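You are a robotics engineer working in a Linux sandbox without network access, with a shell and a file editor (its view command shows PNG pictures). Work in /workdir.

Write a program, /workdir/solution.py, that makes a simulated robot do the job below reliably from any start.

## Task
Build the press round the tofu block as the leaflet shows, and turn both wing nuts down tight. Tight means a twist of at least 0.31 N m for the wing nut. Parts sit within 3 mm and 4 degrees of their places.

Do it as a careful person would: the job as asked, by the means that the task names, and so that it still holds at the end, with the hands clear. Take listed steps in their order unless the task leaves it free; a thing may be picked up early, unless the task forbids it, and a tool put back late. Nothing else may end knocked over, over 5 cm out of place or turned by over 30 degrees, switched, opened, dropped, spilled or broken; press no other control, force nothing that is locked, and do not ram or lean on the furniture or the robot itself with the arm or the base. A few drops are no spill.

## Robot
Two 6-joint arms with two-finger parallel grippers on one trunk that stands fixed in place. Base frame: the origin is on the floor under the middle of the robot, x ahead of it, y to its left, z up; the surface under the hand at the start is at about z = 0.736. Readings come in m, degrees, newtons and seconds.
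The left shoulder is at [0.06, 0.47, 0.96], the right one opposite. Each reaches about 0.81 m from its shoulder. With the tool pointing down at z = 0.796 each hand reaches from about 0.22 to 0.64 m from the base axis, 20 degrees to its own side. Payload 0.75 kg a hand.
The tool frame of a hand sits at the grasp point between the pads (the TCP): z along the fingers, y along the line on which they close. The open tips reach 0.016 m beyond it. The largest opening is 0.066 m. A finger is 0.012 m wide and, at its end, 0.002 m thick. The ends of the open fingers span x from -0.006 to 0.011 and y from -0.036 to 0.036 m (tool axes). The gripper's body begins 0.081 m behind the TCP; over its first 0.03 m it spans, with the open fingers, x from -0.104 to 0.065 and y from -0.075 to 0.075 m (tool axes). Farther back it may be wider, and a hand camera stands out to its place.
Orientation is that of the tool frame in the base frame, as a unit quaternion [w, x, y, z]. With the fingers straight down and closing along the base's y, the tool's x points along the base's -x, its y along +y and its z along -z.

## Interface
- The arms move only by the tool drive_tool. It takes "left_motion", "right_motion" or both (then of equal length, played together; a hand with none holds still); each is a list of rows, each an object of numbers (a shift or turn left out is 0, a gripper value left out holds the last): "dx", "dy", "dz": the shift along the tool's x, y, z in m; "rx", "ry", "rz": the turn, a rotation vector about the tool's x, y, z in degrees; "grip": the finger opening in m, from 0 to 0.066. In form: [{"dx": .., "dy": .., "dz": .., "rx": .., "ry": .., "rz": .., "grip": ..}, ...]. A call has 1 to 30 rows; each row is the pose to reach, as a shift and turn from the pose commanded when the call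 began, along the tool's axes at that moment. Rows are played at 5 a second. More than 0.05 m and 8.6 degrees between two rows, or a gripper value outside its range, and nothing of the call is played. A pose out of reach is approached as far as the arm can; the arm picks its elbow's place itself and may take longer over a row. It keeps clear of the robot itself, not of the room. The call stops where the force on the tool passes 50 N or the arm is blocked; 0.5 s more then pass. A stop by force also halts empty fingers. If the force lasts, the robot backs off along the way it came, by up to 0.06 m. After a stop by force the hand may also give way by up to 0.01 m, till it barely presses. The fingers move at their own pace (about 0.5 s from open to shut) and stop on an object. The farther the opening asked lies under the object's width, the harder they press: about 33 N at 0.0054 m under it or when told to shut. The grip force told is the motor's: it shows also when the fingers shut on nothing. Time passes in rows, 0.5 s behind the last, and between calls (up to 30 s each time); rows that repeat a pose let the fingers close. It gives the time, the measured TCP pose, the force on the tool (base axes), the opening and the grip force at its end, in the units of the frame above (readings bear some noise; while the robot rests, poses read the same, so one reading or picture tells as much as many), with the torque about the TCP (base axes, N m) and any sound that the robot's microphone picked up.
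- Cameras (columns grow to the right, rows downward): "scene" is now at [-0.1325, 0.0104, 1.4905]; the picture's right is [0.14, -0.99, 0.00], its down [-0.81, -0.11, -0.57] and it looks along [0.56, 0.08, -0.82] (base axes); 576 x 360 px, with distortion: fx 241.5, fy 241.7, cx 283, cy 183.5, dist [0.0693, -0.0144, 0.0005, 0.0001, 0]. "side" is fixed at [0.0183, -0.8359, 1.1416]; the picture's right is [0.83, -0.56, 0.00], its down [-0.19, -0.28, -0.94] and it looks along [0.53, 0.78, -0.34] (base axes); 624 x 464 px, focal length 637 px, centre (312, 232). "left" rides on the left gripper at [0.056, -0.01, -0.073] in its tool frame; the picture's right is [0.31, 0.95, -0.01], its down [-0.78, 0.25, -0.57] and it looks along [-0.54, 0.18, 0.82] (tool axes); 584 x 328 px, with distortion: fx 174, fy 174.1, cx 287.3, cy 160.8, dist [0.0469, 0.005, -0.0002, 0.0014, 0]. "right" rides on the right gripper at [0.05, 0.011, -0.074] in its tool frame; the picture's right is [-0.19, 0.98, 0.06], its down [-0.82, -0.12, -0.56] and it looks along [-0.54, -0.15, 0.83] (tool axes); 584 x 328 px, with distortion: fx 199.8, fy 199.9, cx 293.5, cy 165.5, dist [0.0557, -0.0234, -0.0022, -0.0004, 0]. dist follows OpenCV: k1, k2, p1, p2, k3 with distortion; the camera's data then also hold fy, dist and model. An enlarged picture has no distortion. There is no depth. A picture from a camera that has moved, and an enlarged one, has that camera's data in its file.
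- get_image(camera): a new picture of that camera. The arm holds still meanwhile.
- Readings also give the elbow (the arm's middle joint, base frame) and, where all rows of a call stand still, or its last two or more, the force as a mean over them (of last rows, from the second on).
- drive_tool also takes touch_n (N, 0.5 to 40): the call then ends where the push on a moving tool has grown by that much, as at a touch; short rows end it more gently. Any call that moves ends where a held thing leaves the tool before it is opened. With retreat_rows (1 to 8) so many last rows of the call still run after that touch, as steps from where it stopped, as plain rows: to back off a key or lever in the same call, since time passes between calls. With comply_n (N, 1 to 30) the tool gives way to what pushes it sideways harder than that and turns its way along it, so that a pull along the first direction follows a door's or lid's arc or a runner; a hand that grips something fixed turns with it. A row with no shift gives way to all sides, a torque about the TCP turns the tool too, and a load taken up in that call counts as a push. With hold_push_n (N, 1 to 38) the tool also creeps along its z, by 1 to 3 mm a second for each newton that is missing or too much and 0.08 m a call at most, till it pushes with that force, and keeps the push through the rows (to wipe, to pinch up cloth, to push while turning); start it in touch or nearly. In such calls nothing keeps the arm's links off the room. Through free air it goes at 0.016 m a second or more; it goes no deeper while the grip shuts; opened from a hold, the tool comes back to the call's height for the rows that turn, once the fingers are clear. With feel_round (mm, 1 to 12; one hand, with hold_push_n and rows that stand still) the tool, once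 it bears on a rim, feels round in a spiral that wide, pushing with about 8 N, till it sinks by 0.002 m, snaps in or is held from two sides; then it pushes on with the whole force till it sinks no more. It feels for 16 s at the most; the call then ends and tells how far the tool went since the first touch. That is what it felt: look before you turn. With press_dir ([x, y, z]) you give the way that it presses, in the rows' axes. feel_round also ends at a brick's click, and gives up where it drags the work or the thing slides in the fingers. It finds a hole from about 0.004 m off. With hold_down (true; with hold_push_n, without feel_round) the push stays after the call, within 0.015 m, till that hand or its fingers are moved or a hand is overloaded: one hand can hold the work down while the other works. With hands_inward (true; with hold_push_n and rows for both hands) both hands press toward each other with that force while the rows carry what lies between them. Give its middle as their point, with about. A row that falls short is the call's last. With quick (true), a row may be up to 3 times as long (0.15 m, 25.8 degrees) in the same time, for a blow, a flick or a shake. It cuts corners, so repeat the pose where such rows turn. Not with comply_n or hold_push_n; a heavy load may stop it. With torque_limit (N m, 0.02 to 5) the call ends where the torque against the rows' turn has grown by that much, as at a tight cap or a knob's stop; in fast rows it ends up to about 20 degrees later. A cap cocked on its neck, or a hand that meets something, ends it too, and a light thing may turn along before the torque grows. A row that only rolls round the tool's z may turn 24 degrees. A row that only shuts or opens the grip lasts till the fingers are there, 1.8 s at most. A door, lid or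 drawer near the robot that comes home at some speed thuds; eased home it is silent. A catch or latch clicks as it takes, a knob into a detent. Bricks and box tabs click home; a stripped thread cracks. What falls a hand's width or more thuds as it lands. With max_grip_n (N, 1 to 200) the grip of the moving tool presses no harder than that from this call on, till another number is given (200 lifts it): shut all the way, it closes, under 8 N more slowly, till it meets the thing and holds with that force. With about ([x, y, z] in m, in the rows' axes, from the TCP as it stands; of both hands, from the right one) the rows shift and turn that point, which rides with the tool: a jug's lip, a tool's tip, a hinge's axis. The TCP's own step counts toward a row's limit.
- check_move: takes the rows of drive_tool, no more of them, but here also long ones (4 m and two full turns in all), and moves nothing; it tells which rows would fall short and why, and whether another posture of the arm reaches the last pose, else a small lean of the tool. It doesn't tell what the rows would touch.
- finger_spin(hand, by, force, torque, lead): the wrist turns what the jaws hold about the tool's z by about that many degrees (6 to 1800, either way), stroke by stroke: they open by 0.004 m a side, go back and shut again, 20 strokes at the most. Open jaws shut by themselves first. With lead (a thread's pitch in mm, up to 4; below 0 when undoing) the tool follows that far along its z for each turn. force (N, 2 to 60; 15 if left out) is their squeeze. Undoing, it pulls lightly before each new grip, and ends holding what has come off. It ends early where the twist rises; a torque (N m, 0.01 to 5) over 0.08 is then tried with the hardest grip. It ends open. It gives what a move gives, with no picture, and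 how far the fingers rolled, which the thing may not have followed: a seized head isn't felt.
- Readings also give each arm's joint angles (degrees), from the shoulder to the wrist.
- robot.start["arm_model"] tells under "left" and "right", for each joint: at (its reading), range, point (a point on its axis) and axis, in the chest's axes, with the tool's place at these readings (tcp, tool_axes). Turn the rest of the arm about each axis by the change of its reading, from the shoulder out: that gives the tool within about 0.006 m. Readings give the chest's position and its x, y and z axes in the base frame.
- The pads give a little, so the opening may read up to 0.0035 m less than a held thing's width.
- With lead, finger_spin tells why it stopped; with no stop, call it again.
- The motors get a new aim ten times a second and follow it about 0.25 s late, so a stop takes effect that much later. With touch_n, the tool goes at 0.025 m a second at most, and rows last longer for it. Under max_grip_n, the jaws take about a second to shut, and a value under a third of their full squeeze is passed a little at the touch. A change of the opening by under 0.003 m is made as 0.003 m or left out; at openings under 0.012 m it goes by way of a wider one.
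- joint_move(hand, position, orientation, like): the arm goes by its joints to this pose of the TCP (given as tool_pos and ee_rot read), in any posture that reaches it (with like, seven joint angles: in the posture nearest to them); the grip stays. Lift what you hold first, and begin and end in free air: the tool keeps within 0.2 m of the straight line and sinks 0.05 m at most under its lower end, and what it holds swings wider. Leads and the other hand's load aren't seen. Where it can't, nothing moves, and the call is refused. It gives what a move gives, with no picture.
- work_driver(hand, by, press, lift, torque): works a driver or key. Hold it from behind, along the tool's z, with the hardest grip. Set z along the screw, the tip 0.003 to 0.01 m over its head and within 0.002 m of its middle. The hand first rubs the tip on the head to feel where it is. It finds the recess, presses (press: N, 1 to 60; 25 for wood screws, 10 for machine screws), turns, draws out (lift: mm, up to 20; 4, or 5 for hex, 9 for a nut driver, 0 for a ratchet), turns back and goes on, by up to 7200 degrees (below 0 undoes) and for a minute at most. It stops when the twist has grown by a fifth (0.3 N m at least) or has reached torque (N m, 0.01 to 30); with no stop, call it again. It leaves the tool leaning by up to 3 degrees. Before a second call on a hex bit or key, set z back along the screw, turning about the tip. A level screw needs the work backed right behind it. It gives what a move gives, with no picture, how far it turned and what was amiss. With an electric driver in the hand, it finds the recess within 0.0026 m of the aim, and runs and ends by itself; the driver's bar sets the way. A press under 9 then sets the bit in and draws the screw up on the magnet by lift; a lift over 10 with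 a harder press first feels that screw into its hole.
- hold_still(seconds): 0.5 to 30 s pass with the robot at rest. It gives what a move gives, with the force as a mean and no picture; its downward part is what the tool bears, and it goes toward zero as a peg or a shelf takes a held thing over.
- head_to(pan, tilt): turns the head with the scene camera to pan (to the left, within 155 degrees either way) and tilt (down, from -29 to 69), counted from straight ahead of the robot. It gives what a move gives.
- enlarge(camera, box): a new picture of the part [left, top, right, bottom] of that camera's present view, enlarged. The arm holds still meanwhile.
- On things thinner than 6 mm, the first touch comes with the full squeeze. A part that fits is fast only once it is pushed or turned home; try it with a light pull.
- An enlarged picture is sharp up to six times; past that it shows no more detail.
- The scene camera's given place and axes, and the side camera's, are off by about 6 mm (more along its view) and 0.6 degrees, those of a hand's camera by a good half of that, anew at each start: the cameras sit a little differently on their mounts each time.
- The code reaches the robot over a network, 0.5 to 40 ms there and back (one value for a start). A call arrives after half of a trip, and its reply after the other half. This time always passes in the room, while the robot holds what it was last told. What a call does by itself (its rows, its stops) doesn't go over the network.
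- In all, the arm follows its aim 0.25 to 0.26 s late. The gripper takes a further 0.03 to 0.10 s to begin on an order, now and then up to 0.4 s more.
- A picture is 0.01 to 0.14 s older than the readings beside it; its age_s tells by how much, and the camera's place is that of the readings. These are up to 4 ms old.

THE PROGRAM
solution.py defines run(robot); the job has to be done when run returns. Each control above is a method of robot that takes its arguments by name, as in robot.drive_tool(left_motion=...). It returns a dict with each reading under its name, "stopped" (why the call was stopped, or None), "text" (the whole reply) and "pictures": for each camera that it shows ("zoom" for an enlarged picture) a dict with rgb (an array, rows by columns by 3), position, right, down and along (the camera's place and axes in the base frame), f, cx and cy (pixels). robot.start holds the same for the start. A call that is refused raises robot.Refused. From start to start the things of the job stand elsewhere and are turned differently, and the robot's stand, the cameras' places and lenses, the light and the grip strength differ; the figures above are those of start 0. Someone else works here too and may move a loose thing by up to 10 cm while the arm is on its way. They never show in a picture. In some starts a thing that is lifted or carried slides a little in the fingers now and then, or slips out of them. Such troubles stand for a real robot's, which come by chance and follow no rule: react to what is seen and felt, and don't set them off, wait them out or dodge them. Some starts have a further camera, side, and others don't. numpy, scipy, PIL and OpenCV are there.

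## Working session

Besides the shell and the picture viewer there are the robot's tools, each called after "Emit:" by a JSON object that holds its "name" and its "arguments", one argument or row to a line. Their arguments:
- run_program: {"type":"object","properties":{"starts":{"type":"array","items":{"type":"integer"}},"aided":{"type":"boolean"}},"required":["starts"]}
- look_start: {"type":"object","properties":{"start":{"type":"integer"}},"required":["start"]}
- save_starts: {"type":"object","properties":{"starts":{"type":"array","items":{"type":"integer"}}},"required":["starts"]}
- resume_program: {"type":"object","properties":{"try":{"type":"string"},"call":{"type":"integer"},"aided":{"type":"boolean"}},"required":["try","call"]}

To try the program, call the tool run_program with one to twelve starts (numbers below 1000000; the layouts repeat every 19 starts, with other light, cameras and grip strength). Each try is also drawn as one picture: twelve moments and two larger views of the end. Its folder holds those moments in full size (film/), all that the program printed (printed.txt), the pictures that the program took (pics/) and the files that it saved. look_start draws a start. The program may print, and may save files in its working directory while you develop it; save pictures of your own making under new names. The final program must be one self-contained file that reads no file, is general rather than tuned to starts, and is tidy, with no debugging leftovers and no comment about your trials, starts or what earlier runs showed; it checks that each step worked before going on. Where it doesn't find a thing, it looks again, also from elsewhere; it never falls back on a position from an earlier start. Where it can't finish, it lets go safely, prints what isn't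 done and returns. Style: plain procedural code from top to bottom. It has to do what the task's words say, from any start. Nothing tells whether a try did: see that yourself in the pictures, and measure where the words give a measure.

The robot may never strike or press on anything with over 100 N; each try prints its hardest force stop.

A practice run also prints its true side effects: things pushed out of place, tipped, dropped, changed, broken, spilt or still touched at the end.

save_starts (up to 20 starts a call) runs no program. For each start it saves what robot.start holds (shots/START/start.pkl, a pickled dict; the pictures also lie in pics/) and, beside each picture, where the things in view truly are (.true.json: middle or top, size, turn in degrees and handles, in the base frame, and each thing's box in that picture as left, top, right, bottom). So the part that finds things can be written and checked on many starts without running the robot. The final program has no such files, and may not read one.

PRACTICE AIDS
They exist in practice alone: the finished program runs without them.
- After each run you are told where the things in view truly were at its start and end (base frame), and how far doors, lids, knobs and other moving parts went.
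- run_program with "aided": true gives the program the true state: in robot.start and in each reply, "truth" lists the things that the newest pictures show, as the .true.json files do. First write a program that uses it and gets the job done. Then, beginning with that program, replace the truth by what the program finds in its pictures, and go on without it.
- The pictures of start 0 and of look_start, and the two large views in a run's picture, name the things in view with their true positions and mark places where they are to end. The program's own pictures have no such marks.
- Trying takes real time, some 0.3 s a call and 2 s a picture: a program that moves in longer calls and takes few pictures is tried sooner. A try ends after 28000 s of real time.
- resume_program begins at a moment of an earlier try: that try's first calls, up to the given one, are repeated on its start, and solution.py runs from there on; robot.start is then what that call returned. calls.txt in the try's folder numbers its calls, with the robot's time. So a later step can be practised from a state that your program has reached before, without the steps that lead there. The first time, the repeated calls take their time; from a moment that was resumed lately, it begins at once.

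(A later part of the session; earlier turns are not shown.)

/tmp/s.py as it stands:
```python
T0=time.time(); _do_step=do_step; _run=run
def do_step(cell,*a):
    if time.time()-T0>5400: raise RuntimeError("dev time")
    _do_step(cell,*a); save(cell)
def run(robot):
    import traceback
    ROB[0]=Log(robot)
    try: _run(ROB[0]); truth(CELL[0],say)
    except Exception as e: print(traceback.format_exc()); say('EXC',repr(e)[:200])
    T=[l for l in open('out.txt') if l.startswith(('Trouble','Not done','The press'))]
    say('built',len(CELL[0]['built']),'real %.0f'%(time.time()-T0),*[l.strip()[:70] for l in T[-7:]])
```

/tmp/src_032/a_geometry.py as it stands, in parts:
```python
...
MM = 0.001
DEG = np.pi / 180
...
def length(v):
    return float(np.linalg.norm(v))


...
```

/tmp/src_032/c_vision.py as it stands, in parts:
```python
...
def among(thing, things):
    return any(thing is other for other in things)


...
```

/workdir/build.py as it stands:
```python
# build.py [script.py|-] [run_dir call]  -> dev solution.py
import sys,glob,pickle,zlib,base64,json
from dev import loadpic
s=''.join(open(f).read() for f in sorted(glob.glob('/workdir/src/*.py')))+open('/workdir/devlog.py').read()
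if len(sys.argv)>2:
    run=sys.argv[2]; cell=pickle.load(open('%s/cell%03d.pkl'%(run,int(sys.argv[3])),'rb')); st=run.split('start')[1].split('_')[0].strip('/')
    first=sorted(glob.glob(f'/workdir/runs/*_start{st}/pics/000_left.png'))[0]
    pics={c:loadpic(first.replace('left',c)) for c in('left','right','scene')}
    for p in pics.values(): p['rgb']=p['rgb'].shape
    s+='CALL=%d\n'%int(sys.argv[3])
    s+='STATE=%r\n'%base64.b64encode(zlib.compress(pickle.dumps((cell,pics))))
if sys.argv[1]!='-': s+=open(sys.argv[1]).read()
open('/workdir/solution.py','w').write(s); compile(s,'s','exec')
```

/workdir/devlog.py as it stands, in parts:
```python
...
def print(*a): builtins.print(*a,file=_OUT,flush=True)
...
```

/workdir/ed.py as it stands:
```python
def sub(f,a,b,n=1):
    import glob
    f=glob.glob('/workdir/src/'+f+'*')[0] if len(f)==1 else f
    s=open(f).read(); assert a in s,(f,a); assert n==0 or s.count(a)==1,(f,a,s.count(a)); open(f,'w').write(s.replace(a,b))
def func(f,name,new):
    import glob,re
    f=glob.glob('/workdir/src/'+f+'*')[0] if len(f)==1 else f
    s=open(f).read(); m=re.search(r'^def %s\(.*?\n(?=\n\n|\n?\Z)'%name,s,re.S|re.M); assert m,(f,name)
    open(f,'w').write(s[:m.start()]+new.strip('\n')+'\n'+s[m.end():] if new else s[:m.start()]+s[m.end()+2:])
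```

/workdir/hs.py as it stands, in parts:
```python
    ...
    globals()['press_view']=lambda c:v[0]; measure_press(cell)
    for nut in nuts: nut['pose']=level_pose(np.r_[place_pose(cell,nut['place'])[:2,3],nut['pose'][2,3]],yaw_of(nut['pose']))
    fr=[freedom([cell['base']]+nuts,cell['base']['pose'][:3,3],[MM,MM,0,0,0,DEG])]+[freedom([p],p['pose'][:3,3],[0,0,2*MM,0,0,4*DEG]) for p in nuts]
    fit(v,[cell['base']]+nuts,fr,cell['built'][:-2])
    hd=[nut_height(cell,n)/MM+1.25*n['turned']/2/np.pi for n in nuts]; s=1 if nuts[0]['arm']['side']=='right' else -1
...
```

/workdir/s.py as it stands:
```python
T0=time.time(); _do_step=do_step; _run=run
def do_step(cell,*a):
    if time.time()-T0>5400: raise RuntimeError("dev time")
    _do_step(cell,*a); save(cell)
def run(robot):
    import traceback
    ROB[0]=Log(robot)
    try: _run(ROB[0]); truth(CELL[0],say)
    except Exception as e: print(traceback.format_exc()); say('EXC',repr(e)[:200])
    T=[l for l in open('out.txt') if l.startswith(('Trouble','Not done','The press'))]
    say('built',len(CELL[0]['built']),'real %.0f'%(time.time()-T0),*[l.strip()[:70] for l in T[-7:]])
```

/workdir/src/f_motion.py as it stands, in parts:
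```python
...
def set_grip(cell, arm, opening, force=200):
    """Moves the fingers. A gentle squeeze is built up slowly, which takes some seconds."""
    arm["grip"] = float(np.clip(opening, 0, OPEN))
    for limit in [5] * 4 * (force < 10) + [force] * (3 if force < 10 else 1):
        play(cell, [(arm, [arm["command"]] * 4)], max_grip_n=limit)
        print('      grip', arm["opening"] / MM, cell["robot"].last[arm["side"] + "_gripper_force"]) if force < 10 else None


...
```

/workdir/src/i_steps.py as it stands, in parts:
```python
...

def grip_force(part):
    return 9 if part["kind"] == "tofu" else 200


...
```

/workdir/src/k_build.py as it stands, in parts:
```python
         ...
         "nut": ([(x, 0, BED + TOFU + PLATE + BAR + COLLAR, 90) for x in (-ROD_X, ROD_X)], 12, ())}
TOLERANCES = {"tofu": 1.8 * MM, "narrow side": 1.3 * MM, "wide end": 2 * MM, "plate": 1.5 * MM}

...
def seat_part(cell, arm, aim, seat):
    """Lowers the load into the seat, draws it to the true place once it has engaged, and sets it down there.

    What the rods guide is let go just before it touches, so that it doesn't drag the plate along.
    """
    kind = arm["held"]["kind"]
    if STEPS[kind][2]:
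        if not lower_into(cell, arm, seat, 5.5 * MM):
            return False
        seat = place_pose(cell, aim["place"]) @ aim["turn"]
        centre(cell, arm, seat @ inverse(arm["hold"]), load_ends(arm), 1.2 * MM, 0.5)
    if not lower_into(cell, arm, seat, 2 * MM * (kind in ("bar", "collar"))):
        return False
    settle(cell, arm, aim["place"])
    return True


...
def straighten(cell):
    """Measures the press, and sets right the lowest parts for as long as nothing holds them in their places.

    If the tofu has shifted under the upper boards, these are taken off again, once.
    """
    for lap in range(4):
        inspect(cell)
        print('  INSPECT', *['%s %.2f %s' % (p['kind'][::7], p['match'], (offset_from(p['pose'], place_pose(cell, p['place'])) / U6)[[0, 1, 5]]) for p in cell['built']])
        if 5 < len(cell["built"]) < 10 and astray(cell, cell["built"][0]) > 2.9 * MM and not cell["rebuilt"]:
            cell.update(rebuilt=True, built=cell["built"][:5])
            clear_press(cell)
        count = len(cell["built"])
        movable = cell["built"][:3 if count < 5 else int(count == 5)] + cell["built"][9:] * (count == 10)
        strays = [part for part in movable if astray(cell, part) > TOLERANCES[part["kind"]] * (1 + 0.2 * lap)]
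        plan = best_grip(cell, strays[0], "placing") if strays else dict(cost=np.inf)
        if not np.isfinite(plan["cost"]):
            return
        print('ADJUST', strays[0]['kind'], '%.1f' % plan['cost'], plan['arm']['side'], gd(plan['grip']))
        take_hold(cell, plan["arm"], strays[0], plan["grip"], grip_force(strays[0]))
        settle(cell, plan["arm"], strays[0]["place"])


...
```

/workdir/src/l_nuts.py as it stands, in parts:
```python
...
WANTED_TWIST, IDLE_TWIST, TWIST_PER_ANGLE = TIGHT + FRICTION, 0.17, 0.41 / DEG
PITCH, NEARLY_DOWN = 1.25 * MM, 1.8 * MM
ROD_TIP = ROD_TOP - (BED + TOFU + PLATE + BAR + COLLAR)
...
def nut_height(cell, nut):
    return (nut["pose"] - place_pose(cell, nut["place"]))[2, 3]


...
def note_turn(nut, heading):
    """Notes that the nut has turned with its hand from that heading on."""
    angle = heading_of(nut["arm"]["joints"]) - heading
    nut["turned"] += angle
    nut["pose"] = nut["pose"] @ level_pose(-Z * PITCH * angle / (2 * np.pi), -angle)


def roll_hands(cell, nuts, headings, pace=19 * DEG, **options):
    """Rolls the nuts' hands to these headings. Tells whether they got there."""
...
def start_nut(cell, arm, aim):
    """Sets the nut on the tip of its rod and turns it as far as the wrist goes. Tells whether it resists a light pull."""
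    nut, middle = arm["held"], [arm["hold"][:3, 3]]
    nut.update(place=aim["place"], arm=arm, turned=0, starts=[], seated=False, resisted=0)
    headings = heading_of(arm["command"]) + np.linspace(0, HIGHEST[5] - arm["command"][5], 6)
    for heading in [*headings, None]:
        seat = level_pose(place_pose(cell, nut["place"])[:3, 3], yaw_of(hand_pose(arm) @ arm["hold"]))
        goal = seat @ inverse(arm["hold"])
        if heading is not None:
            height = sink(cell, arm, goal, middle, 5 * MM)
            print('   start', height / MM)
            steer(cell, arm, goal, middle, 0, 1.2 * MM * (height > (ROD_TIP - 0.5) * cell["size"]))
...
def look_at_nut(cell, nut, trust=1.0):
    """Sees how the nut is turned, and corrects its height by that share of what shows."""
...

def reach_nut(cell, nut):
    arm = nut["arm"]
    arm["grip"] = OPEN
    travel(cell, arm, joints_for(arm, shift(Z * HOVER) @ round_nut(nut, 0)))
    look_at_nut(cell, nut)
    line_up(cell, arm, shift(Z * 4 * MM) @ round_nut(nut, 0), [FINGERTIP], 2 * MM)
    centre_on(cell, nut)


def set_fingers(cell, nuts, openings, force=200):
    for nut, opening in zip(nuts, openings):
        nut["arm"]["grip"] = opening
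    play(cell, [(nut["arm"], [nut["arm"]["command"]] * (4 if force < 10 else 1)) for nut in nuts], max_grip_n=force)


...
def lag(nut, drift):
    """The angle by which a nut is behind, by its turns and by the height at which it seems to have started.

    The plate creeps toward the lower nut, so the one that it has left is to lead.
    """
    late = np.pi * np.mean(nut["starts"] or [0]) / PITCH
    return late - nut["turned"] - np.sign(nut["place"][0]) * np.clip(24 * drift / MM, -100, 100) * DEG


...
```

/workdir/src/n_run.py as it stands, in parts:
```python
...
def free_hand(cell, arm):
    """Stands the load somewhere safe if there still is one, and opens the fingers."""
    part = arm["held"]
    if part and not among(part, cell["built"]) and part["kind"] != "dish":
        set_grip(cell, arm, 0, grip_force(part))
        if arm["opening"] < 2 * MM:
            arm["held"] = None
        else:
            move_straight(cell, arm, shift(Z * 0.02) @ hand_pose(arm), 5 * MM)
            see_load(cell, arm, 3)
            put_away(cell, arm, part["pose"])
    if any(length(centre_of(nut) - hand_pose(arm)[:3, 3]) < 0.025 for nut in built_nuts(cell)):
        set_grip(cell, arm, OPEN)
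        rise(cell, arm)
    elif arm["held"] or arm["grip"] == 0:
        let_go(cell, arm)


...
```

```bash
cd /workdir && export PYTHONPATH=$PYTHONPATH:/workdir && cp -r src /tmp/src_037 && cat > /tmp/e.py <<'E'
from ed import *
sub('f','''    for limit in [5] * 4 * (force < 10) + [force] * (3 if force < 10 else 1):''','''    for limit in [5] * 4 + [force] * 3 if force < 15 else [force]:''')
sub('f','if force < 10 else None','if force < 15 else None')
func('i','grip_force','''
def grip_force(cell, part):
    """The tofu is held gently, and a little harder after each grip on it that failed."""
    failures = sum(kind == "tofu" for kind, _ in cell["failed grips"])
    return min(9 + 1.5 * failures, 12) if part["kind"] == "tofu" else 200
''')
sub('i','grip_force(part)','grip_force(cell, part)',0)
sub('k','grip_force(strays[0])','grip_force(cell, strays[0])')
sub('n','grip_force(part)','grip_force(cell, part)')
sub('n','''    if part and not among(part, cell["built"]) and part["kind"] != "dish":''','''    lifted = part and length((part["pose"] - arm["taken_from"])[:3, 3]) > 4 * MM
    if lifted and not among(part, cell["built"]):''')
sub('k','''    What the rods guide is let go just before it touches, so that it doesn't drag the plate along.''','''    What the tofu bears is let go just before it touches, so that it doesn't drag the tofu along.''')
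sub('k','2 * MM * (kind in ("bar", "collar"))','2 * MM * (kind in ("plate", "bar", "collar"))')
sub('k','"tofu": 1.8 * MM','"tofu": 1.6 * MM')
sub('l','PITCH, NEARLY_DOWN = 1.25 * MM, 1.8 * MM','FEED, NEARLY_DOWN = 1.25 / (2 * np.pi), 1.8 * MM')
sub('l','-Z * PITCH * angle / (2 * np.pi), -angle','-Z * FEED * nut["shape"]["size"] * angle, -angle')
sub('l','starts=[], ','')
sub('l','''    late = np.pi * np.mean(nut["starts"] or [0]) / PITCH
    return late - nut["turned"] -''','''    return 0.75 * nut["late"] - nut["turned"] -''')
sub('l','''    for nut in nuts:
        nut["starts"].append(nut_height(cell, nut) + PITCH * nut["turned"] / (2 * np.pi))
''','')
sub('l','''def set_fingers(''','''def compare_nuts(cell, nuts):
    """Notes at what height, as an angle, each nut started. Views from opposite sides cancel each other's errors."""
    heights = []
    for heading in (-90 * DEG, 90 * DEG):
        roll_hands(cell, nuts, [heading, heading])
        for nut in nuts:
            look_at_nut(cell, nut)
        heights.append([nut_height(cell, nut) for nut in nuts])
    print('  COMPARE', *['%.2f' % (h / MM + FEED * cell["size"] / MM * n['turned']) for hs in heights for h, n in zip(hs, nuts)])
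    for nut, height in zip(nuts, np.mean(heights, 0)):
        nut["late"] = height / (FEED * cell["size"]) + nut["turned"]


def set_fingers(''')
sub('l','''        reach_nut(cell, nut)
    while''','''        reach_nut(cell, nut)
    compare_nuts(cell, nuts)
    while''')
E
python /tmp/e.py; grep -n '^def finished' -A12 src/b_shapes.py | head -20; grep -n 'taken_from' src/*.py | cut -c1-140; cat src/j_base.py
```

```text
83:def finished(shape, size):
84-    """The shape in metres (size is that of one drawn mm), with its lines as arrays of samples."""
85-    lines = shape["lines"]
86-    result = dict(solids=[], edges=np.eye(3), size=size, pale=False)
87-    for solid in shape["solids"]:
88-        corners = solid["corners"] * size
89-        result["solids"].append(dict(corners=corners, planes=solid["planes"] * [1, 1, 1, size], paint=solid["paint"],
90-                                     skin=solid["skin"] * size, middle=corners.mean(0),
91-                                     span=np.linalg.norm(corners - corners.mean(0), axis=1).max()))
92-    result["corners"] = np.concatenate([solid["corners"] for solid in result["solids"]])
93-    result["firsts"] = np.cumsum([0] + [len(solid["corners"]) for solid in result["solids"]])[:-1]
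94-    result["faces"] = distinct_ways(np.concatenate([solid["planes"][:, :3] for solid in result["solids"]]))
95-    result["span"] = np.linalg.norm(result["corners"], axis=1).max()
src/i_steps.py:64:    arm.update(held=part, hold=inverse(hand_pose(arm)) @ part["pose"], taken_from=part["pose"])
src/i_steps.py:81:    if carry_points(arm["taken_from"] @ inverse(arm["hold"]), FINGERTIP)[2] > arm["shallowest"]:
src/i_steps.py:120:    part, tool, best = arm["held"], inverse(arm["hold"]), (np.inf, arm["taken_from"], False)
src/n_run.py:48:    lifted = part and length((part["pose"] - arm["taken_from"])[:3, 3]) > 4 * MM
# ---------------------------------------------------------------- bringing the base within reach

def rod_grip(cell, arm, poses):
    """The best grip low on the nearer rod for taking the base through these poses, and its cost."""
    base = cell["base"]
    end = np.sign(base["pose"][:3, 0] @ Y * arm["shoulder"][1])
    grips = pinch_poses(np.r_[end * ROD_X, 0, 45] * cell["size"],
                        *combinations(range(0, 360, 10), (25, 35, 45, 52), [0], (0, 180))) @ shift(Z * 8 * MM)
    costs = sum(hand_costs(arm, pose @ grips, 0.036, obstacles(cell, base) + [dict(base, pose=pose)], 0.012)
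                for pose in poses)
    return grips[costs.argmin()], costs.min()


def base_track(cell, goal):
    return np.array([between(cell["base"]["pose"], goal, share) for share in np.linspace(0, 1, 9)])


def best_stand(cell):
    """Where both arms reach over the base best, with the fewest parts in the way there."""
    base, options = cell["base"], []
    yaw = np.sign(yaw_of(base["pose"])) * 90 * DEG
    for y in np.arange(-0.07, 0.011, 0.005):
        track = base_track(cell, level_pose(cell["front"] + (0.126, y, 0), yaw))
        blockers = [part for part in cell["parts"][1:] if gaps(base["shape"], track[1:], [part]).min() < 8 * MM]
        options.append((len(blockers) + 30 * abs(y + 0.035), track, blockers))
    return min(options, key=lambda option: option[0])[1:]


def pull_base(cell):
    base = cell["base"]
    track, blockers = best_stand(cell)
    for part in blockers:
        group = with_dish(cell, part)
        motions = free_motions(cell, group, [dict(base, pose=pose) for pose in track])
        plan = staging_plan(cell, group, motions, 0)
        print('ASIDE', part['kind'], plan['cost'])
        if not np.isfinite(plan["cost"]):
            raise Failed(f"the {part['kind']} is in the base's way")
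        stage(cell, plan)
    grips = []
    for arm in cell["arms"]:
        grip, cost = rod_grip(cell, arm, track[::2])
        if not np.isfinite(cost):
            raise Failed("the rods can't be reached")
        grips.append(grip)
        arm["grip"] = 0.036
        travel(cell, arm, joints_for(arm, shift(Z * HOVER) @ base["pose"] @ grip))
        if not look(cell, arm, base, [3 * MM, 3 * MM, 0, 0, 0, 2 * DEG]):
            raise Failed("the base is not where it was")
        move_straight(cell, arm, base["pose"] @ grip, 8 * MM)
        set_grip(cell, arm, 0, 15)
    follow(cell, [(arm, joints_for(arm, track[1:] @ grip)) for arm, grip in zip(cell["arms"], grips)], 6 * MM, False)
    for arm, grip in zip(cell["arms"], grips):
        print(difference(hand_pose(arm), track[-1] @ grip) / U6)
    base["pose"] = shift(np.mean([difference(track[-1] @ grip, hand_pose(arm))[:3] * [1, 1, 0]
                                  for arm, grip in zip(cell["arms"], grips)], 0)) @ track[-1]
    for arm in cell["arms"]:
        set_grip(cell, arm, 0.036)
        rise(cell, arm)
    if not look(cell, cell["arms"][1], base, [6 * MM, 6 * MM, 0, 0, 0, 3 * DEG]):
        raise Failed("the base did not follow")
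    cell["pulled"] = True
```

```bash
cd /workdir && export PYTHONPATH=$PYTHONPATH:/workdir && cat > /tmp/e.py <<'E'
from ed import *
sub('n','''    if lifted and not among(part, cell["built"]):''','''    if lifted and not among(part, cell["built"]) and part["kind"] != "dish":''')
E
python /tmp/e.py; python build.py s.py && python lint.py solution.py
```

```text
UNDEFINED STATE in new_cell
UNUSED begin
```

Emit:
{"name": "run_program", "arguments": {
  "starts": [152,153,154,155,156,157,158,159,160,138,171,172],
  "aided": true
}}

```text
start 152: the program ran to its end; ended at 2173 s after 1512 calls; force stops 0; side effects: none; picture: runs/038_start152/film.png
truly, at the start (base frame, m): press base middle [0.459, -0.061, 0.808], turned -88.0 degrees; tofu block middle [0.627, -0.06, 0.761], turned 99.0 degrees; narrow side board middle [0.411, 0.181, 0.747], turned -97.0 degrees; narrow side board middle [0.48, 0.213, 0.747], turned -110.0 degrees; wide end board middle [0.433, -0.247, 0.757], turned 7.0 degrees; wide end board middle [0.39, -0.29, 0.757], turned -25.0 degrees; wide side board middle [0.57, 0.168, 0.757], turned -94.0 degrees; wide side board middle [0.616, 0.169, 0.757], turned -90.0 degrees; narrow end board middle [0.426, -0.342, 0.747], turned 5.0 degrees; narrow end board middle [0.474, -0.399, 0.747], turned -6.0 degrees; pressing plate middle [0.624, -0.236, 0.754], turned -63.0 degrees; cross bar middle [0.69, 0.232, 0.746], turned -107.0 degrees; press collar middle [0.517, 0.362, 0.742], turned -59.0 degrees; press collar middle [0.544, 0.313, 0.742], turned -84.0 degrees; wing nut middle [0.487, -0.465, 0.747], turned -88.0 degrees; wing nut middle [0.627, -0.422, 0.747], turned -55.0 degrees
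truly, at the end (base frame, m): press base middle [0.348, -0.039, 0.808], turned -92.0 degrees; tofu block middle [0.348, -0.04, 0.783], turned 87.0 degrees; narrow side board middle [0.312, -0.038, 0.769], turned 88.0 degrees; narrow side board middle [0.385, -0.042, 0.769], turned -92.0 degrees; wide end board middle [0.345, -0.108, 0.78], turned -3.0 degrees; wide end board middle [0.352, 0.03, 0.78], turned -3.0 degrees; wide side board middle [0.312, -0.037, 0.8], turned -93.0 degrees; wide side board middle [0.384, -0.041, 0.8], turned -93.0 degrees; narrow end board middle [0.345, -0.109, 0.811], turned -3.0 degrees; narrow end board middle [0.352, 0.03, 0.811], turned -3.0 degrees; pressing plate middle [0.349, -0.039, 0.821], turned -93.0 degrees; cross bar middle [0.349, -0.039, 0.848], turned -92.0 degrees; press collar middle [0.352, 0.067, 0.862], turned -56.0 degrees; press collar middle [0.344, -0.145, 0.862], turned -79.0 degrees; wing nut middle [0.344, -0.146, 0.878], turned 96.0 degrees; wing nut middle [0.352, 0.067, 0.877], turned -148.0 degrees
   TRUE yaw -92.0 t 1.3 ns 0.5 ns 2.2 we 0.7 we 1.6 ws 1.0 ws 1.0 ne 1.1 ne 1.6 p 1.5 b 1.5 c 1.7 c 0.7 n 0.9 n 1.0
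built 15 real 2933 The press is built and both nuts are tight.

start 153: the program ran to its end; ended at 2287 s after 1518 calls; force stops 0; side effects: none; picture: runs/038_start153/film.png
truly, at the start (base frame, m): press base middle [0.482, -0.063, 0.823], turned -101.0 degrees; tofu block middle [0.67, -0.082, 0.774], turned 102.0 degrees; narrow side board middle [0.451, 0.187, 0.759], turned -87.0 degrees; narrow side board middle [0.527, 0.252, 0.759], turned -100.0 degrees; wide end board middle [0.526, -0.24, 0.77], turned 2.0 degrees; wide end board middle [0.466, -0.296, 0.77], turned -13.0 degrees; wide side board middle [0.583, 0.189, 0.77], turned -97.0 degrees; wide side board middle [0.638, 0.149, 0.77], turned -90.0 degrees; narrow end board middle [0.516, -0.34, 0.759], turned 10.0 degrees; narrow end board middle [0.614, -0.387, 0.759], turned -6.0 degrees; pressing plate middle [0.646, -0.292, 0.766], turned -105.0 degrees; cross bar middle [0.721, 0.155, 0.758], turned -95.0 degrees; press collar middle [0.642, 0.281, 0.753], turned -95.0 degrees; press collar middle [0.728, 0.327, 0.753], turned -49.0 degrees; wing nut middle [0.702, -0.362, 0.759], turned -64.0 degrees; wing nut middle [0.614, -0.439, 0.759], turned -96.0 degrees
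truly, at the end (base frame, m): press base middle [0.341, -0.032, 0.823], turned -90.0 degrees; tofu block middle [0.341, -0.032, 0.797], turned 90.0 degrees; narrow side board middle [0.303, -0.032, 0.783], turned -90.0 degrees; narrow side board middle [0.379, -0.032, 0.783], turned -90.0 degrees; wide end board middle [0.342, -0.105, 0.793], turned -179.0 degrees; wide end board middle [0.341, 0.04, 0.793], turned -180.0 degrees; wide side board middle [0.379, -0.032, 0.815], turned -90.0 degrees; wide side board middle [0.304, -0.033, 0.815], turned -90.0 degrees; narrow end board middle [0.341, 0.04, 0.826], turned -180.0 degrees; narrow end board middle [0.342, -0.105, 0.826], turned -179.0 degrees; pressing plate middle [0.341, -0.032, 0.835], turned -90.0 degrees; cross bar middle [0.342, -0.032, 0.863], turned -90.0 degrees; press collar middle [0.341, 0.079, 0.879], turned -137.0 degrees; press collar middle [0.342, -0.143, 0.879], turned -120.0 degrees; wing nut middle [0.34, 0.079, 0.895], turned -96.0 degrees; wing nut middle [0.341, -0.143, 0.895], turned -96.0 degrees
   TRUE yaw -90.0 t 1.1 ns 0.6 ns 0.6 we 1.2 we 0.4 ws 0.4 ws 1.3 ne 0.4 ne 1.2 p 2.3 b 2.3 c !(0.3 0.0 -2.5 -0) c !(-0.3 1.0 -2.5 -0) n !(0.3 -1.0 -2.3 0) n 2.3
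built 15 real 2914 Trouble: the tofu has slid in the fingers. Trouble: stopped in row 1 (right hand): the held thing left the tool;  The press is built and both nuts are tight.

start 154: the program ran to its end; ended at 3836 s after 2314 calls; force stops 0; side effects: none; picture: runs/038_start154/film.png
truly, at the start (base frame, m): press base middle [0.456, -0.023, 0.799], turned -90.0 degrees; tofu block middle [0.61, -0.089, 0.756], turned 83.0 degrees; narrow side board middle [0.397, 0.241, 0.743], turned -80.0 degrees; narrow side board middle [0.499, 0.255, 0.743], turned -100.0 degrees; wide end board middle [0.379, -0.238, 0.752], turned -19.0 degrees; wide end board middle [0.491, -0.262, 0.752], turned 12.0 degrees; wide side board middle [0.57, 0.228, 0.752], turned -77.0 degrees; wide side board middle [0.633, 0.193, 0.752], turned -93.0 degrees; narrow end board middle [0.497, -0.348, 0.743], turned -9.0 degrees; narrow end board middle [0.37, -0.39, 0.743], turned 21.0 degrees; pressing plate middle [0.618, -0.271, 0.749], turned -92.0 degrees; cross bar middle [0.667, 0.14, 0.742], turned -96.0 degrees; press collar middle [0.486, 0.398, 0.738], turned -73.0 degrees; press collar middle [0.675, 0.36, 0.738], turned -86.0 degrees; wing nut middle [0.47, -0.447, 0.743], turned -65.0 degrees; wing nut middle [0.753, -0.348, 0.743], turned -31.0 degrees
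truly, at the end (base frame, m): press base middle [0.346, -0.013, 0.799], turned -97.0 degrees; tofu block middle [0.346, -0.014, 0.777], turned 83.0 degrees; narrow side board middle [0.38, -0.018, 0.764], turned 83.0 degrees; narrow side board middle [0.313, -0.009, 0.764], turned -97.0 degrees; wide end board middle [0.338, -0.078, 0.773], turned -8.0 degrees; wide end board middle [0.354, 0.05, 0.773], turned -7.0 degrees; wide side board middle [0.313, -0.01, 0.793], turned -97.0 degrees; wide side board middle [0.38, -0.018, 0.793], turned -97.0 degrees; narrow end board middle [0.354, 0.05, 0.802], turned -7.0 degrees; narrow end board middle [0.339, -0.078, 0.802], turned -8.0 degrees; pressing plate middle [0.348, -0.013, 0.813], turned -97.0 degrees; cross bar middle [0.346, -0.014, 0.838], turned -97.0 degrees; press collar middle [0.359, 0.085, 0.851], turned -135.0 degrees; press collar middle [0.333, -0.112, 0.851], turned 165.0 degrees; wing nut middle [0.333, -0.111, 0.866], turned 177.0 degrees; wing nut middle [0.359, 0.085, 0.866], turned 172.0 degrees
   TRUE yaw -97.0 t 1.0 ns 1.3 ns 0.2 we 1.1 we 1.0 ws 1.2 ws 1.1 ne 1.0 ne 1.4 p 2.1 b 1.0 c 1.1 c 1.3 n 1.0 n 1.0
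built 15 real 4102 Trouble: the narrow side has left its place. Trouble: no narrow side is found where a hand can take it. Trouble: the narrow side has left its place. Trouble: no narrow side is found where a hand can take it. Trouble: stopped in row 8 (right hand): the held thing left the tool;  The press is built and both nuts are tight.

start 155: the program ran to its end; ended at 2261 s after 1535 calls; force stops 0; side effects: none; picture: runs/038_start155/film.png
truly, at the start (base frame, m): press base middle [0.497, 0.027, 0.818], turned -94.0 degrees; tofu block middle [0.661, 0.044, 0.772], turned -98.0 degrees; narrow side board middle [0.38, 0.29, 0.758], turned -133.0 degrees; narrow side board middle [0.496, 0.26, 0.758], turned -65.0 degrees; wide end board middle [0.472, -0.18, 0.768], turned 16.0 degrees; wide end board middle [0.542, -0.22, 0.768], turned 3.0 degrees; wide side board middle [0.551, 0.288, 0.768], turned -78.0 degrees; wide side board middle [0.599, 0.251, 0.768], turned -86.0 degrees; narrow end board middle [0.521, -0.27, 0.758], turned 18.0 degrees; narrow end board middle [0.445, -0.324, 0.758], turned -7.0 degrees; pressing plate middle [0.708, -0.196, 0.765], turned -101.0 degrees; cross bar middle [0.687, 0.328, 0.757], turned -98.0 degrees; press collar middle [0.531, 0.491, 0.753], turned -78.0 degrees; press collar middle [0.447, 0.453, 0.753], turned -108.0 degrees; wing nut middle [0.562, -0.353, 0.758], turned -30.0 degrees; wing nut middle [0.69, -0.345, 0.758], turned -39.0 degrees
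truly, at the end (base frame, m): press base middle [0.353, -0.029, 0.818], turned -91.0 degrees; tofu block middle [0.354, -0.031, 0.795], turned -91.0 degrees; narrow side board middle [0.318, -0.029, 0.78], turned -90.0 degrees; narrow side board middle [0.389, -0.03, 0.78], turned -91.0 degrees; wide end board middle [0.353, -0.099, 0.791], turned 179.0 degrees; wide end board middle [0.354, 0.039, 0.791], turned -1.0 degrees; wide side board middle [0.317, -0.029, 0.811], turned 90.0 degrees; wide side board middle [0.389, -0.03, 0.811], turned -91.0 degrees; narrow end board middle [0.354, 0.04, 0.821], turned 0.0 degrees; narrow end board middle [0.353, -0.099, 0.821], turned 0.0 degrees; pressing plate middle [0.354, -0.029, 0.833], turned -91.0 degrees; cross bar middle [0.355, -0.03, 0.859], turned -91.0 degrees; press collar middle [0.353, -0.136, 0.874], turned -18.0 degrees; press collar middle [0.355, 0.076, 0.874], turned -40.0 degrees; wing nut middle [0.352, -0.135, 0.889], turned 0.0 degrees; wing nut middle [0.354, 0.077, 0.889], turned 77.0 degrees
   TRUE yaw -91.0 t !(2.0 1.0 -0.7 0) ns 1.1 ns 0.8 we 1.8 we 1.1 ws 0.7 ws 0.4 ne 0.8 ne 1.8 p 1.3 b !(1.0 2.0 -0.8 0) c !(1.1 1.9 -1.3 0) c 1.0 n 1.1 n 1.1
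built 15 real 2855 Trouble: the narrow end is not where it was. Trouble: the collar is not seen in the fingers. The press is built and both nuts are tight.

start 156: the program ran to its end; ended at 2304 s after 1511 calls; force stops 0; side effects: none; picture: runs/038_start156/film.png
truly, at the start (base frame, m): press base middle [0.491, -0.061, 0.813], turned -93.0 degrees; tofu block middle [0.642, -0.031, 0.765], turned 88.0 degrees; narrow side board middle [0.466, 0.24, 0.751], turned -112.0 degrees; narrow side board middle [0.513, 0.21, 0.751], turned -95.0 degrees; wide end board middle [0.564, -0.236, 0.761], turned 4.0 degrees; wide end board middle [0.568, -0.28, 0.761], turned 6.0 degrees; wide side board middle [0.568, 0.262, 0.761], turned -84.0 degrees; wide side board middle [0.631, 0.193, 0.761], turned -78.0 degrees; narrow end board middle [0.552, -0.323, 0.751], turned -2.0 degrees; narrow end board middle [0.489, -0.383, 0.751], turned -48.0 degrees; pressing plate middle [0.737, -0.262, 0.758], turned -89.0 degrees; cross bar middle [0.687, 0.246, 0.75], turned -89.0 degrees; press collar middle [0.643, 0.395, 0.745], turned -65.0 degrees; press collar middle [0.485, 0.42, 0.745], turned -80.0 degrees; wing nut middle [0.57, -0.411, 0.751], turned -38.0 degrees; wing nut middle [0.671, -0.285, 0.751], turned -39.0 degrees
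truly, at the end (base frame, m): press base middle [0.356, -0.033, 0.813], turned -91.0 degrees; tofu block middle [0.357, -0.032, 0.789], turned 89.0 degrees; narrow side board middle [0.32, -0.032, 0.774], turned 90.0 degrees; narrow side board middle [0.393, -0.033, 0.774], turned 89.0 degrees; wide end board middle [0.357, 0.038, 0.784], turned -1.0 degrees; wide end board middle [0.356, -0.103, 0.784], turned 179.0 degrees; wide side board middle [0.32, -0.032, 0.805], turned -91.0 degrees; wide side board middle [0.394, -0.033, 0.805], turned -90.0 degrees; narrow end board middle [0.357, 0.039, 0.816], turned -1.0 degrees; narrow end board middle [0.356, -0.103, 0.816], turned -1.0 degrees; pressing plate middle [0.356, -0.033, 0.828], turned -91.0 degrees; cross bar middle [0.356, -0.033, 0.855], turned -91.0 degrees; press collar middle [0.355, -0.141, 0.87], turned -150.0 degrees; press collar middle [0.359, 0.076, 0.87], turned 2.0 degrees; wing nut middle [0.355, -0.141, 0.885], turned 1.0 degrees; wing nut middle [0.358, 0.076, 0.885], turned -8.0 degrees
   TRUE yaw -91.0 t 1.5 ns 0.7 ns 0.8 we 0.4 we 1.4 ws 1.1 ws 1.3 ne 1.4 ne 1.5 p 0.3 b 0.6 c 1.3 c 1.3 n 1.1 n 0.3
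built 15 real 2856 Trouble: stopped in row 7 (right hand): the held thing left the tool;  Not done: the tofu is 3 mm off its place.

start 157: the program ran to its end; ended at 2715 s after 1844 calls; force stops 0; side effects: none; picture: runs/038_start157/film.png
truly, at the start (base frame, m): press base middle [0.457, -0.027, 0.807], turned -102.0 degrees; tofu block middle [0.629, -0.054, 0.761], turned 79.0 degrees; narrow side board middle [0.449, 0.251, 0.748], turned -90.0 degrees; narrow side board middle [0.5, 0.235, 0.748], turned -97.0 degrees; wide end board middle [0.418, -0.238, 0.758], turned 8.0 degrees; wide end board middle [0.562, -0.21, 0.758], turned 35.0 degrees; wide side board middle [0.564, 0.235, 0.758], turned -93.0 degrees; wide side board middle [0.617, 0.264, 0.758], turned -96.0 degrees; narrow end board middle [0.62, -0.274, 0.748], turned 52.0 degrees; narrow end board middle [0.435, -0.309, 0.748], turned -41.0 degrees; pressing plate middle [0.719, -0.206, 0.755], turned -66.0 degrees; cross bar middle [0.676, 0.197, 0.747], turned -92.0 degrees; press collar middle [0.629, 0.376, 0.742], turned -103.0 degrees; press collar middle [0.526, 0.378, 0.742], turned -56.0 degrees; wing nut middle [0.55, -0.43, 0.748], turned -32.0 degrees; wing nut middle [0.763, -0.367, 0.748], turned -60.0 degrees
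truly, at the end (base frame, m): press base middle [0.351, -0.032, 0.807], turned -91.0 degrees; tofu block middle [0.353, -0.032, 0.784], turned 89.0 degrees; narrow side board middle [0.316, -0.032, 0.77], turned 89.0 degrees; narrow side board middle [0.386, -0.033, 0.77], turned 89.0 degrees; wide end board middle [0.35, -0.101, 0.78], turned -1.0 degrees; wide end board middle [0.352, 0.035, 0.78], turned -1.0 degrees; wide side board middle [0.316, -0.033, 0.8], turned -91.0 degrees; wide side board middle [0.386, -0.033, 0.8], turned -91.0 degrees; narrow end board middle [0.35, -0.101, 0.81], turned 179.0 degrees; narrow end board middle [0.353, 0.035, 0.81], turned -1.0 degrees; pressing plate middle [0.351, -0.033, 0.821], turned -91.0 degrees; cross bar middle [0.351, -0.032, 0.848], turned -91.0 degrees; press collar middle [0.35, -0.136, 0.862], turned -166.0 degrees; press collar middle [0.353, 0.072, 0.862], turned -61.0 degrees; wing nut middle [0.349, -0.136, 0.877], turned -178.0 degrees; wing nut middle [0.353, 0.073, 0.877], turned -156.0 degrees
   TRUE yaw -91.0 t 2.1 ns 0.9 ns 0.8 we 1.4 we 1.1 ws 1.7 ws 0.7 ne 1.2 ne 1.2 p 1.0 b 0.3 c 1.0 c 0.6 n 0.5 n 0.8
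built 15 real 3334 Trouble: the narrow side has been moved. Trouble: stopped in row 7 (right hand): the held thing left the tool;  Trouble: the wide side has slid in the fingers. Trouble: stopped in row 5 (left hand): the held thing left the tool; t Trouble: stopped in row 23 (left hand): the held thing left the tool;  The press is built and both nuts are tight.

start 158: the program ran to its end; ended at 2477 s after 1720 calls; force stops 0; side effects: none; picture: runs/038_start158/film.png
truly, at the start (base frame, m): press base middle [0.492, -0.068, 0.813], turned -80.0 degrees; tofu block middle [0.644, -0.077, 0.768], turned 92.0 degrees; narrow side board middle [0.442, 0.191, 0.754], turned -94.0 degrees; narrow side board middle [0.483, 0.218, 0.754], turned -99.0 degrees; wide end board middle [0.514, -0.218, 0.764], turned 3.0 degrees; wide end board middle [0.474, -0.263, 0.764], turned -23.0 degrees; wide side board middle [0.57, 0.241, 0.764], turned -98.0 degrees; wide side board middle [0.63, 0.201, 0.764], turned -87.0 degrees; narrow end board middle [0.511, -0.34, 0.754], turned -13.0 degrees; narrow end board middle [0.5, -0.404, 0.754], turned -3.0 degrees; pressing plate middle [0.638, -0.274, 0.761], turned -71.0 degrees; cross bar middle [0.699, 0.21, 0.753], turned -80.0 degrees; press collar middle [0.499, 0.366, 0.749], turned -82.0 degrees; press collar middle [0.57, 0.376, 0.749], turned -82.0 degrees; wing nut middle [0.647, -0.468, 0.754], turned -97.0 degrees; wing nut middle [0.575, -0.435, 0.754], turned -98.0 degrees
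truly, at the end (base frame, m): press base middle [0.344, -0.024, 0.813], turned -94.0 degrees; tofu block middle [0.344, -0.024, 0.79], turned 86.0 degrees; narrow side board middle [0.379, -0.027, 0.776], turned -94.0 degrees; narrow side board middle [0.31, -0.022, 0.776], turned -94.0 degrees; wide end board middle [0.349, 0.042, 0.786], turned -4.0 degrees; wide end board middle [0.34, -0.091, 0.786], turned -4.0 degrees; wide side board middle [0.31, -0.022, 0.806], turned -94.0 degrees; wide side board middle [0.379, -0.027, 0.806], turned -94.0 degrees; narrow end board middle [0.35, 0.042, 0.816], turned -4.0 degrees; narrow end board middle [0.34, -0.091, 0.816], turned -4.0 degrees; pressing plate middle [0.344, -0.025, 0.827], turned -94.0 degrees; cross bar middle [0.346, -0.025, 0.853], turned -94.0 degrees; press collar middle [0.338, -0.126, 0.867], turned -61.0 degrees; press collar middle [0.352, 0.078, 0.867], turned -136.0 degrees; wing nut middle [0.352, 0.078, 0.882], turned 28.0 degrees; wing nut middle [0.337, -0.127, 0.882], turned 24.0 degrees
   TRUE yaw -94.0 t 0.1 ns 0.8 ns 0.6 we 0.7 we 0.8 ws 0.9 ws 0.6 ne 1.5 ne 0.8 p 1.0 b 2.3 c 1.3 c 1.0 n 1.1 n 0.9
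built 15 real 3100 Trouble: stopped in row 11 (right hand): the held thing left the tool; Trouble: the fingers did not get round the tofu. Trouble: the tofu sits badly in the fingers. Trouble: the narrow end has shifted. The press is built and both nuts are tight.

start 159: the program ran to its end; ended at 2278 s after 1562 calls; force stops 0; side effects: none; picture: runs/038_start159/film.png
truly, at the start (base frame, m): press base middle [0.473, -0.073, 0.821], turned -100.0 degrees; tofu block middle [0.612, -0.112, 0.774], turned 95.0 degrees; narrow side board middle [0.437, 0.186, 0.76], turned -99.0 degrees; narrow side board middle [0.495, 0.2, 0.76], turned -97.0 degrees; wide end board middle [0.421, -0.241, 0.77], turned 6.0 degrees; wide end board middle [0.402, -0.306, 0.77], turned 1.0 degrees; wide side board middle [0.592, 0.159, 0.77], turned -87.0 degrees; wide side board middle [0.641, 0.218, 0.77], turned -103.0 degrees; narrow end board middle [0.526, -0.349, 0.76], turned -6.0 degrees; narrow end board middle [0.473, -0.385, 0.76], turned -18.0 degrees; pressing plate middle [0.634, -0.302, 0.767], turned -76.0 degrees; cross bar middle [0.701, 0.199, 0.759], turned -99.0 degrees; press collar middle [0.472, 0.353, 0.755], turned -101.0 degrees; press collar middle [0.57, 0.356, 0.755], turned -139.0 degrees; wing nut middle [0.587, -0.478, 0.76], turned -12.0 degrees; wing nut middle [0.644, -0.466, 0.76], turned -103.0 degrees
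truly, at the end (base frame, m): press base middle [0.349, -0.035, 0.821], turned -93.0 degrees; tofu block middle [0.351, -0.035, 0.796], turned 87.0 degrees; narrow side board middle [0.314, -0.034, 0.782], turned 87.0 degrees; narrow side board middle [0.386, -0.036, 0.782], turned -92.0 degrees; wide end board middle [0.347, -0.104, 0.793], turned 178.0 degrees; wide end board middle [0.353, 0.034, 0.793], turned 178.0 degrees; wide side board middle [0.386, -0.036, 0.814], turned -92.0 degrees; wide side board middle [0.314, -0.034, 0.814], turned 88.0 degrees; narrow end board middle [0.353, 0.034, 0.824], turned -1.0 degrees; narrow end board middle [0.347, -0.105, 0.824], turned -2.0 degrees; pressing plate middle [0.35, -0.035, 0.833], turned -92.0 degrees; cross bar middle [0.349, -0.034, 0.86], turned -93.0 degrees; press collar middle [0.344, -0.141, 0.875], turned -63.0 degrees; press collar middle [0.355, 0.071, 0.875], turned 130.0 degrees; wing nut middle [0.344, -0.141, 0.89], turned 118.0 degrees; wing nut middle [0.355, 0.071, 0.89], turned -129.0 degrees
   TRUE yaw -93.0 t 2.2 ns 1.2 ns 1.5 we 1.7 we 0.5 ws 1.4 ws 1.6 ne 1.0 ne 2.0 p 1.6 b 1.8 c 2.2 c 1.2 n 1.6 n 1.5
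built 15 real 2986 Trouble: stopped in row 4 (left hand): the held thing left the tool; t The press is built and both nuts are tight.

start 160: the program ran to its end; ended at 1580 s after 825 calls; force stops 0; side effects: none; picture: runs/038_start160/film.png
truly, at the start (base frame, m): press base middle [0.545, -0.009, 0.8], turned -105.0 degrees; tofu block middle [0.671, -0.09, 0.755], turned -92.0 degrees; narrow side board middle [0.426, 0.132, 0.741], turned -86.0 degrees; narrow side board middle [0.527, 0.234, 0.741], turned -97.0 degrees; wide end board middle [0.505, -0.188, 0.751], turned 21.0 degrees; wide end board middle [0.496, -0.27, 0.751], turned 41.0 degrees; wide side board middle [0.581, 0.231, 0.751], turned -101.0 degrees; wide side board middle [0.636, 0.224, 0.751], turned -90.0 degrees; narrow end board middle [0.509, -0.355, 0.741], turned -15.0 degrees; narrow end board middle [0.551, -0.439, 0.741], turned -6.0 degrees; pressing plate middle [0.676, -0.277, 0.748], turned -48.0 degrees; cross bar middle [0.702, 0.211, 0.74], turned -84.0 degrees; press collar middle [0.571, 0.357, 0.736], turned -44.0 degrees; press collar middle [0.524, 0.392, 0.736], turned -72.0 degrees; wing nut middle [0.727, -0.431, 0.741], turned -76.0 degrees; wing nut middle [0.655, -0.441, 0.741], turned -82.0 degrees
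truly, at the end (base frame, m): press base middle [0.348, -0.038, 0.8], turned -91.0 degrees; tofu block middle [0.348, -0.037, 0.777], turned -91.0 degrees; narrow side board middle [0.403, -0.177, 0.751], turned 20.0 degrees; narrow side board middle [0.467, -0.14, 0.741], turned -128.0 degrees; wide end board middle [0.505, -0.188, 0.751], turned 21.0 degrees; wide end board middle [0.37, -0.232, 0.76], turned 136.0 degrees; wide side board middle [0.581, 0.231, 0.751], turned -101.0 degrees; wide side board middle [0.636, 0.224, 0.751], turned -90.0 degrees; narrow end board middle [0.509, -0.355, 0.741], turned -15.0 degrees; narrow end board middle [0.551, -0.439, 0.741], turned -6.0 degrees; pressing plate middle [0.676, -0.277, 0.748], turned -48.0 degrees; cross bar middle [0.702, 0.211, 0.74], turned -84.0 degrees; press collar middle [0.571, 0.357, 0.736], turned -44.0 degrees; press collar middle [0.524, 0.392, 0.736], turned -72.0 degrees; wing nut middle [0.727, -0.431, 0.741], turned -76.0 degrees; wing nut middle [0.655, -0.441, 0.741], turned -82.0 degrees
   TRUE yaw -91.0 t 1.0
built 1 real 1902 Trouble: the tofu does not sit down in its place. Trouble: the wide end has left its place. Trouble: the narrow side has left its place. Trouble: the narrow side has left its place. Trouble: the narrow side is not where it was. Trouble: the fingers did not get round the narrow side. Not done: narrow side, wide end, wide side, narrow end, plate, bar, co

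start 138: the program ran to its end; ended at 2300 s after 1565 calls; force stops 0; side effects: none; picture: runs/038_start138/film.png
truly, at the start (base frame, m): press base middle [0.457, -0.027, 0.807], turned -102.0 degrees; tofu block middle [0.629, -0.054, 0.761], turned 79.0 degrees; narrow side board middle [0.449, 0.251, 0.748], turned -90.0 degrees; narrow side board middle [0.5, 0.235, 0.748], turned -97.0 degrees; wide end board middle [0.418, -0.238, 0.758], turned 8.0 degrees; wide end board middle [0.562, -0.21, 0.758], turned 35.0 degrees; wide side board middle [0.564, 0.235, 0.758], turned -93.0 degrees; wide side board middle [0.617, 0.264, 0.758], turned -96.0 degrees; narrow end board middle [0.62, -0.274, 0.748], turned 52.0 degrees; narrow end board middle [0.435, -0.309, 0.748], turned -41.0 degrees; pressing plate middle [0.719, -0.206, 0.755], turned -66.0 degrees; cross bar middle [0.676, 0.197, 0.747], turned -92.0 degrees; press collar middle [0.629, 0.376, 0.742], turned -103.0 degrees; press collar middle [0.526, 0.378, 0.742], turned -56.0 degrees; wing nut middle [0.55, -0.43, 0.748], turned -32.0 degrees; wing nut middle [0.763, -0.367, 0.748], turned -60.0 degrees
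truly, at the end (base frame, m): press base middle [0.351, -0.022, 0.807], turned -91.0 degrees; tofu block middle [0.351, -0.022, 0.784], turned 89.0 degrees; narrow side board middle [0.316, -0.022, 0.77], turned 90.0 degrees; narrow side board middle [0.387, -0.023, 0.77], turned -90.0 degrees; wide end board middle [0.352, 0.046, 0.78], turned 0.0 degrees; wide end board middle [0.351, -0.091, 0.78], turned 180.0 degrees; wide side board middle [0.316, -0.023, 0.8], turned 90.0 degrees; wide side board middle [0.387, -0.023, 0.8], turned -90.0 degrees; narrow end board middle [0.351, -0.091, 0.81], turned 180.0 degrees; narrow end board middle [0.352, 0.045, 0.81], turned 0.0 degrees; pressing plate middle [0.352, -0.023, 0.821], turned -90.0 degrees; cross bar middle [0.351, -0.023, 0.848], turned -91.0 degrees; press collar middle [0.35, -0.127, 0.862], turned -78.0 degrees; press collar middle [0.353, 0.082, 0.862], turned 16.0 degrees; wing nut middle [0.35, -0.126, 0.877], turned 4.0 degrees; wing nut middle [0.352, 0.083, 0.877], turned 56.0 degrees
   TRUE yaw -91.0 t 0.7 ns 1.0 ns 1.3 we 0.8 we 1.9 ws 1.7 ws 0.9 ne 1.7 ne 0.8 p 1.4 b 1.0 c 1.3 c 0.7 n 1.0 n 1.3
built 15 real 2824 Trouble: the narrow end is not where it was. Trouble: the nut is not seen in the fingers. Not done: the tofu is 4 mm off its place.

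start 171: the program ran to its end; ended at 2012 s after 1366 calls; force stops 0; side effects: none; picture: runs/038_start171/film.png
truly, at the start (base frame, m): press base middle [0.459, -0.061, 0.808], turned -88.0 degrees; tofu block middle [0.627, -0.06, 0.761], turned 99.0 degrees; narrow side board middle [0.411, 0.181, 0.747], turned -97.0 degrees; narrow side board middle [0.48, 0.214, 0.747], turned -110.0 degrees; wide end board middle [0.433, -0.247, 0.757], turned 7.0 degrees; wide end board middle [0.39, -0.29, 0.757], turned -25.0 degrees; wide side board middle [0.57, 0.168, 0.757], turned -94.0 degrees; wide side board middle [0.616, 0.169, 0.757], turned -90.0 degrees; narrow end board middle [0.426, -0.342, 0.747], turned 5.0 degrees; narrow end board middle [0.474, -0.399, 0.747], turned -6.0 degrees; pressing plate middle [0.624, -0.236, 0.754], turned -63.0 degrees; cross bar middle [0.69, 0.232, 0.746], turned -107.0 degrees; press collar middle [0.517, 0.362, 0.742], turned -59.0 degrees; press collar middle [0.544, 0.313, 0.742], turned -84.0 degrees; wing nut middle [0.487, -0.465, 0.747], turned -88.0 degrees; wing nut middle [0.627, -0.422, 0.747], turned -55.0 degrees
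truly, at the end (base frame, m): press base middle [0.352, -0.038, 0.808], turned -94.0 degrees; tofu block middle [0.352, -0.037, 0.784], turned 86.0 degrees; narrow side board middle [0.316, -0.036, 0.769], turned 86.0 degrees; narrow side board middle [0.388, -0.041, 0.769], turned 86.0 degrees; wide end board middle [0.357, 0.03, 0.78], turned 177.0 degrees; wide end board middle [0.347, -0.108, 0.78], turned -3.0 degrees; wide side board middle [0.316, -0.036, 0.8], turned -94.0 degrees; wide side board middle [0.388, -0.041, 0.8], turned -94.0 degrees; narrow end board middle [0.347, -0.108, 0.811], turned -4.0 degrees; narrow end board middle [0.357, 0.03, 0.811], turned -4.0 degrees; pressing plate middle [0.352, -0.038, 0.822], turned -94.0 degrees; cross bar middle [0.352, -0.037, 0.849], turned -93.0 degrees; press collar middle [0.358, 0.067, 0.863], turned 26.0 degrees; press collar middle [0.345, -0.144, 0.863], turned -66.0 degrees; wing nut middle [0.345, -0.145, 0.879], turned -94.0 degrees; wing nut middle [0.358, 0.068, 0.879], turned 107.0 degrees
   TRUE yaw -94.0 t 1.0 ns 0.7 ns 0.7 we 1.0 we 1.1 ws 0.8 ws 0.8 ne 1.0 ne 1.0 p 0.1 b 1.0 c 1.8 c 0.5 n 1.0 n 1.4
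built 15 real 2645 Trouble: the nut is not where it was. The press is built and both nuts are tight.

start 172: the program ran to its end; ended at 2253 s after 1545 calls; force stops 0; side effects: none; picture: runs/038_start172/film.png
truly, at the start (base frame, m): press base middle [0.482, -0.063, 0.823], turned -101.0 degrees; tofu block middle [0.67, -0.082, 0.774], turned 102.0 degrees; narrow side board middle [0.451, 0.187, 0.759], turned -87.0 degrees; narrow side board middle [0.527, 0.252, 0.759], turned -100.0 degrees; wide end board middle [0.526, -0.24, 0.77], turned 2.0 degrees; wide end board middle [0.466, -0.296, 0.77], turned -13.0 degrees; wide side board middle [0.583, 0.189, 0.77], turned -97.0 degrees; wide side board middle [0.638, 0.149, 0.77], turned -90.0 degrees; narrow end board middle [0.516, -0.34, 0.759], turned 10.0 degrees; narrow end board middle [0.614, -0.387, 0.759], turned -6.0 degrees; pressing plate middle [0.646, -0.292, 0.766], turned -105.0 degrees; cross bar middle [0.721, 0.155, 0.758], turned -95.0 degrees; press collar middle [0.642, 0.281, 0.753], turned -95.0 degrees; press collar middle [0.728, 0.327, 0.753], turned -49.0 degrees; wing nut middle [0.702, -0.362, 0.759], turned -64.0 degrees; wing nut middle [0.614, -0.439, 0.759], turned -96.0 degrees
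truly, at the end (base frame, m): press base middle [0.344, -0.032, 0.823], turned -95.0 degrees; tofu block middle [0.344, -0.032, 0.798], turned 85.0 degrees; narrow side board middle [0.307, -0.028, 0.783], turned -95.0 degrees; narrow side board middle [0.382, -0.035, 0.783], turned 85.0 degrees; wide end board middle [0.338, -0.104, 0.793], turned 175.0 degrees; wide end board middle [0.351, 0.04, 0.793], turned -5.0 degrees; wide side board middle [0.382, -0.035, 0.815], turned -95.0 degrees; wide side board middle [0.307, -0.028, 0.815], turned -95.0 degrees; narrow end board middle [0.352, 0.041, 0.826], turned 174.0 degrees; narrow end board middle [0.338, -0.104, 0.826], turned 175.0 degrees; pressing plate middle [0.346, -0.033, 0.838], turned -95.0 degrees; cross bar middle [0.345, -0.033, 0.866], turned -95.0 degrees; press collar middle [0.355, 0.078, 0.881], turned -35.0 degrees; press collar middle [0.335, -0.143, 0.881], turned -159.0 degrees; wing nut middle [0.354, 0.079, 0.897], turned 90.0 degrees; wing nut middle [0.335, -0.142, 0.897], turned -36.0 degrees
   TRUE yaw -95.0 t 0.1 ns 0.8 ns 0.8 we 0.4 we 0.7 ws 0.6 ws 1.0 ne 1.9 ne 0.3 p 2.3 b 1.4 c 1.6 c 0.9 n 0.4 n 1.1
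built 15 real 2828 Trouble: stopped in row 7 (left hand): the held thing left the tool; t The press is built and both nuts are tight.
```

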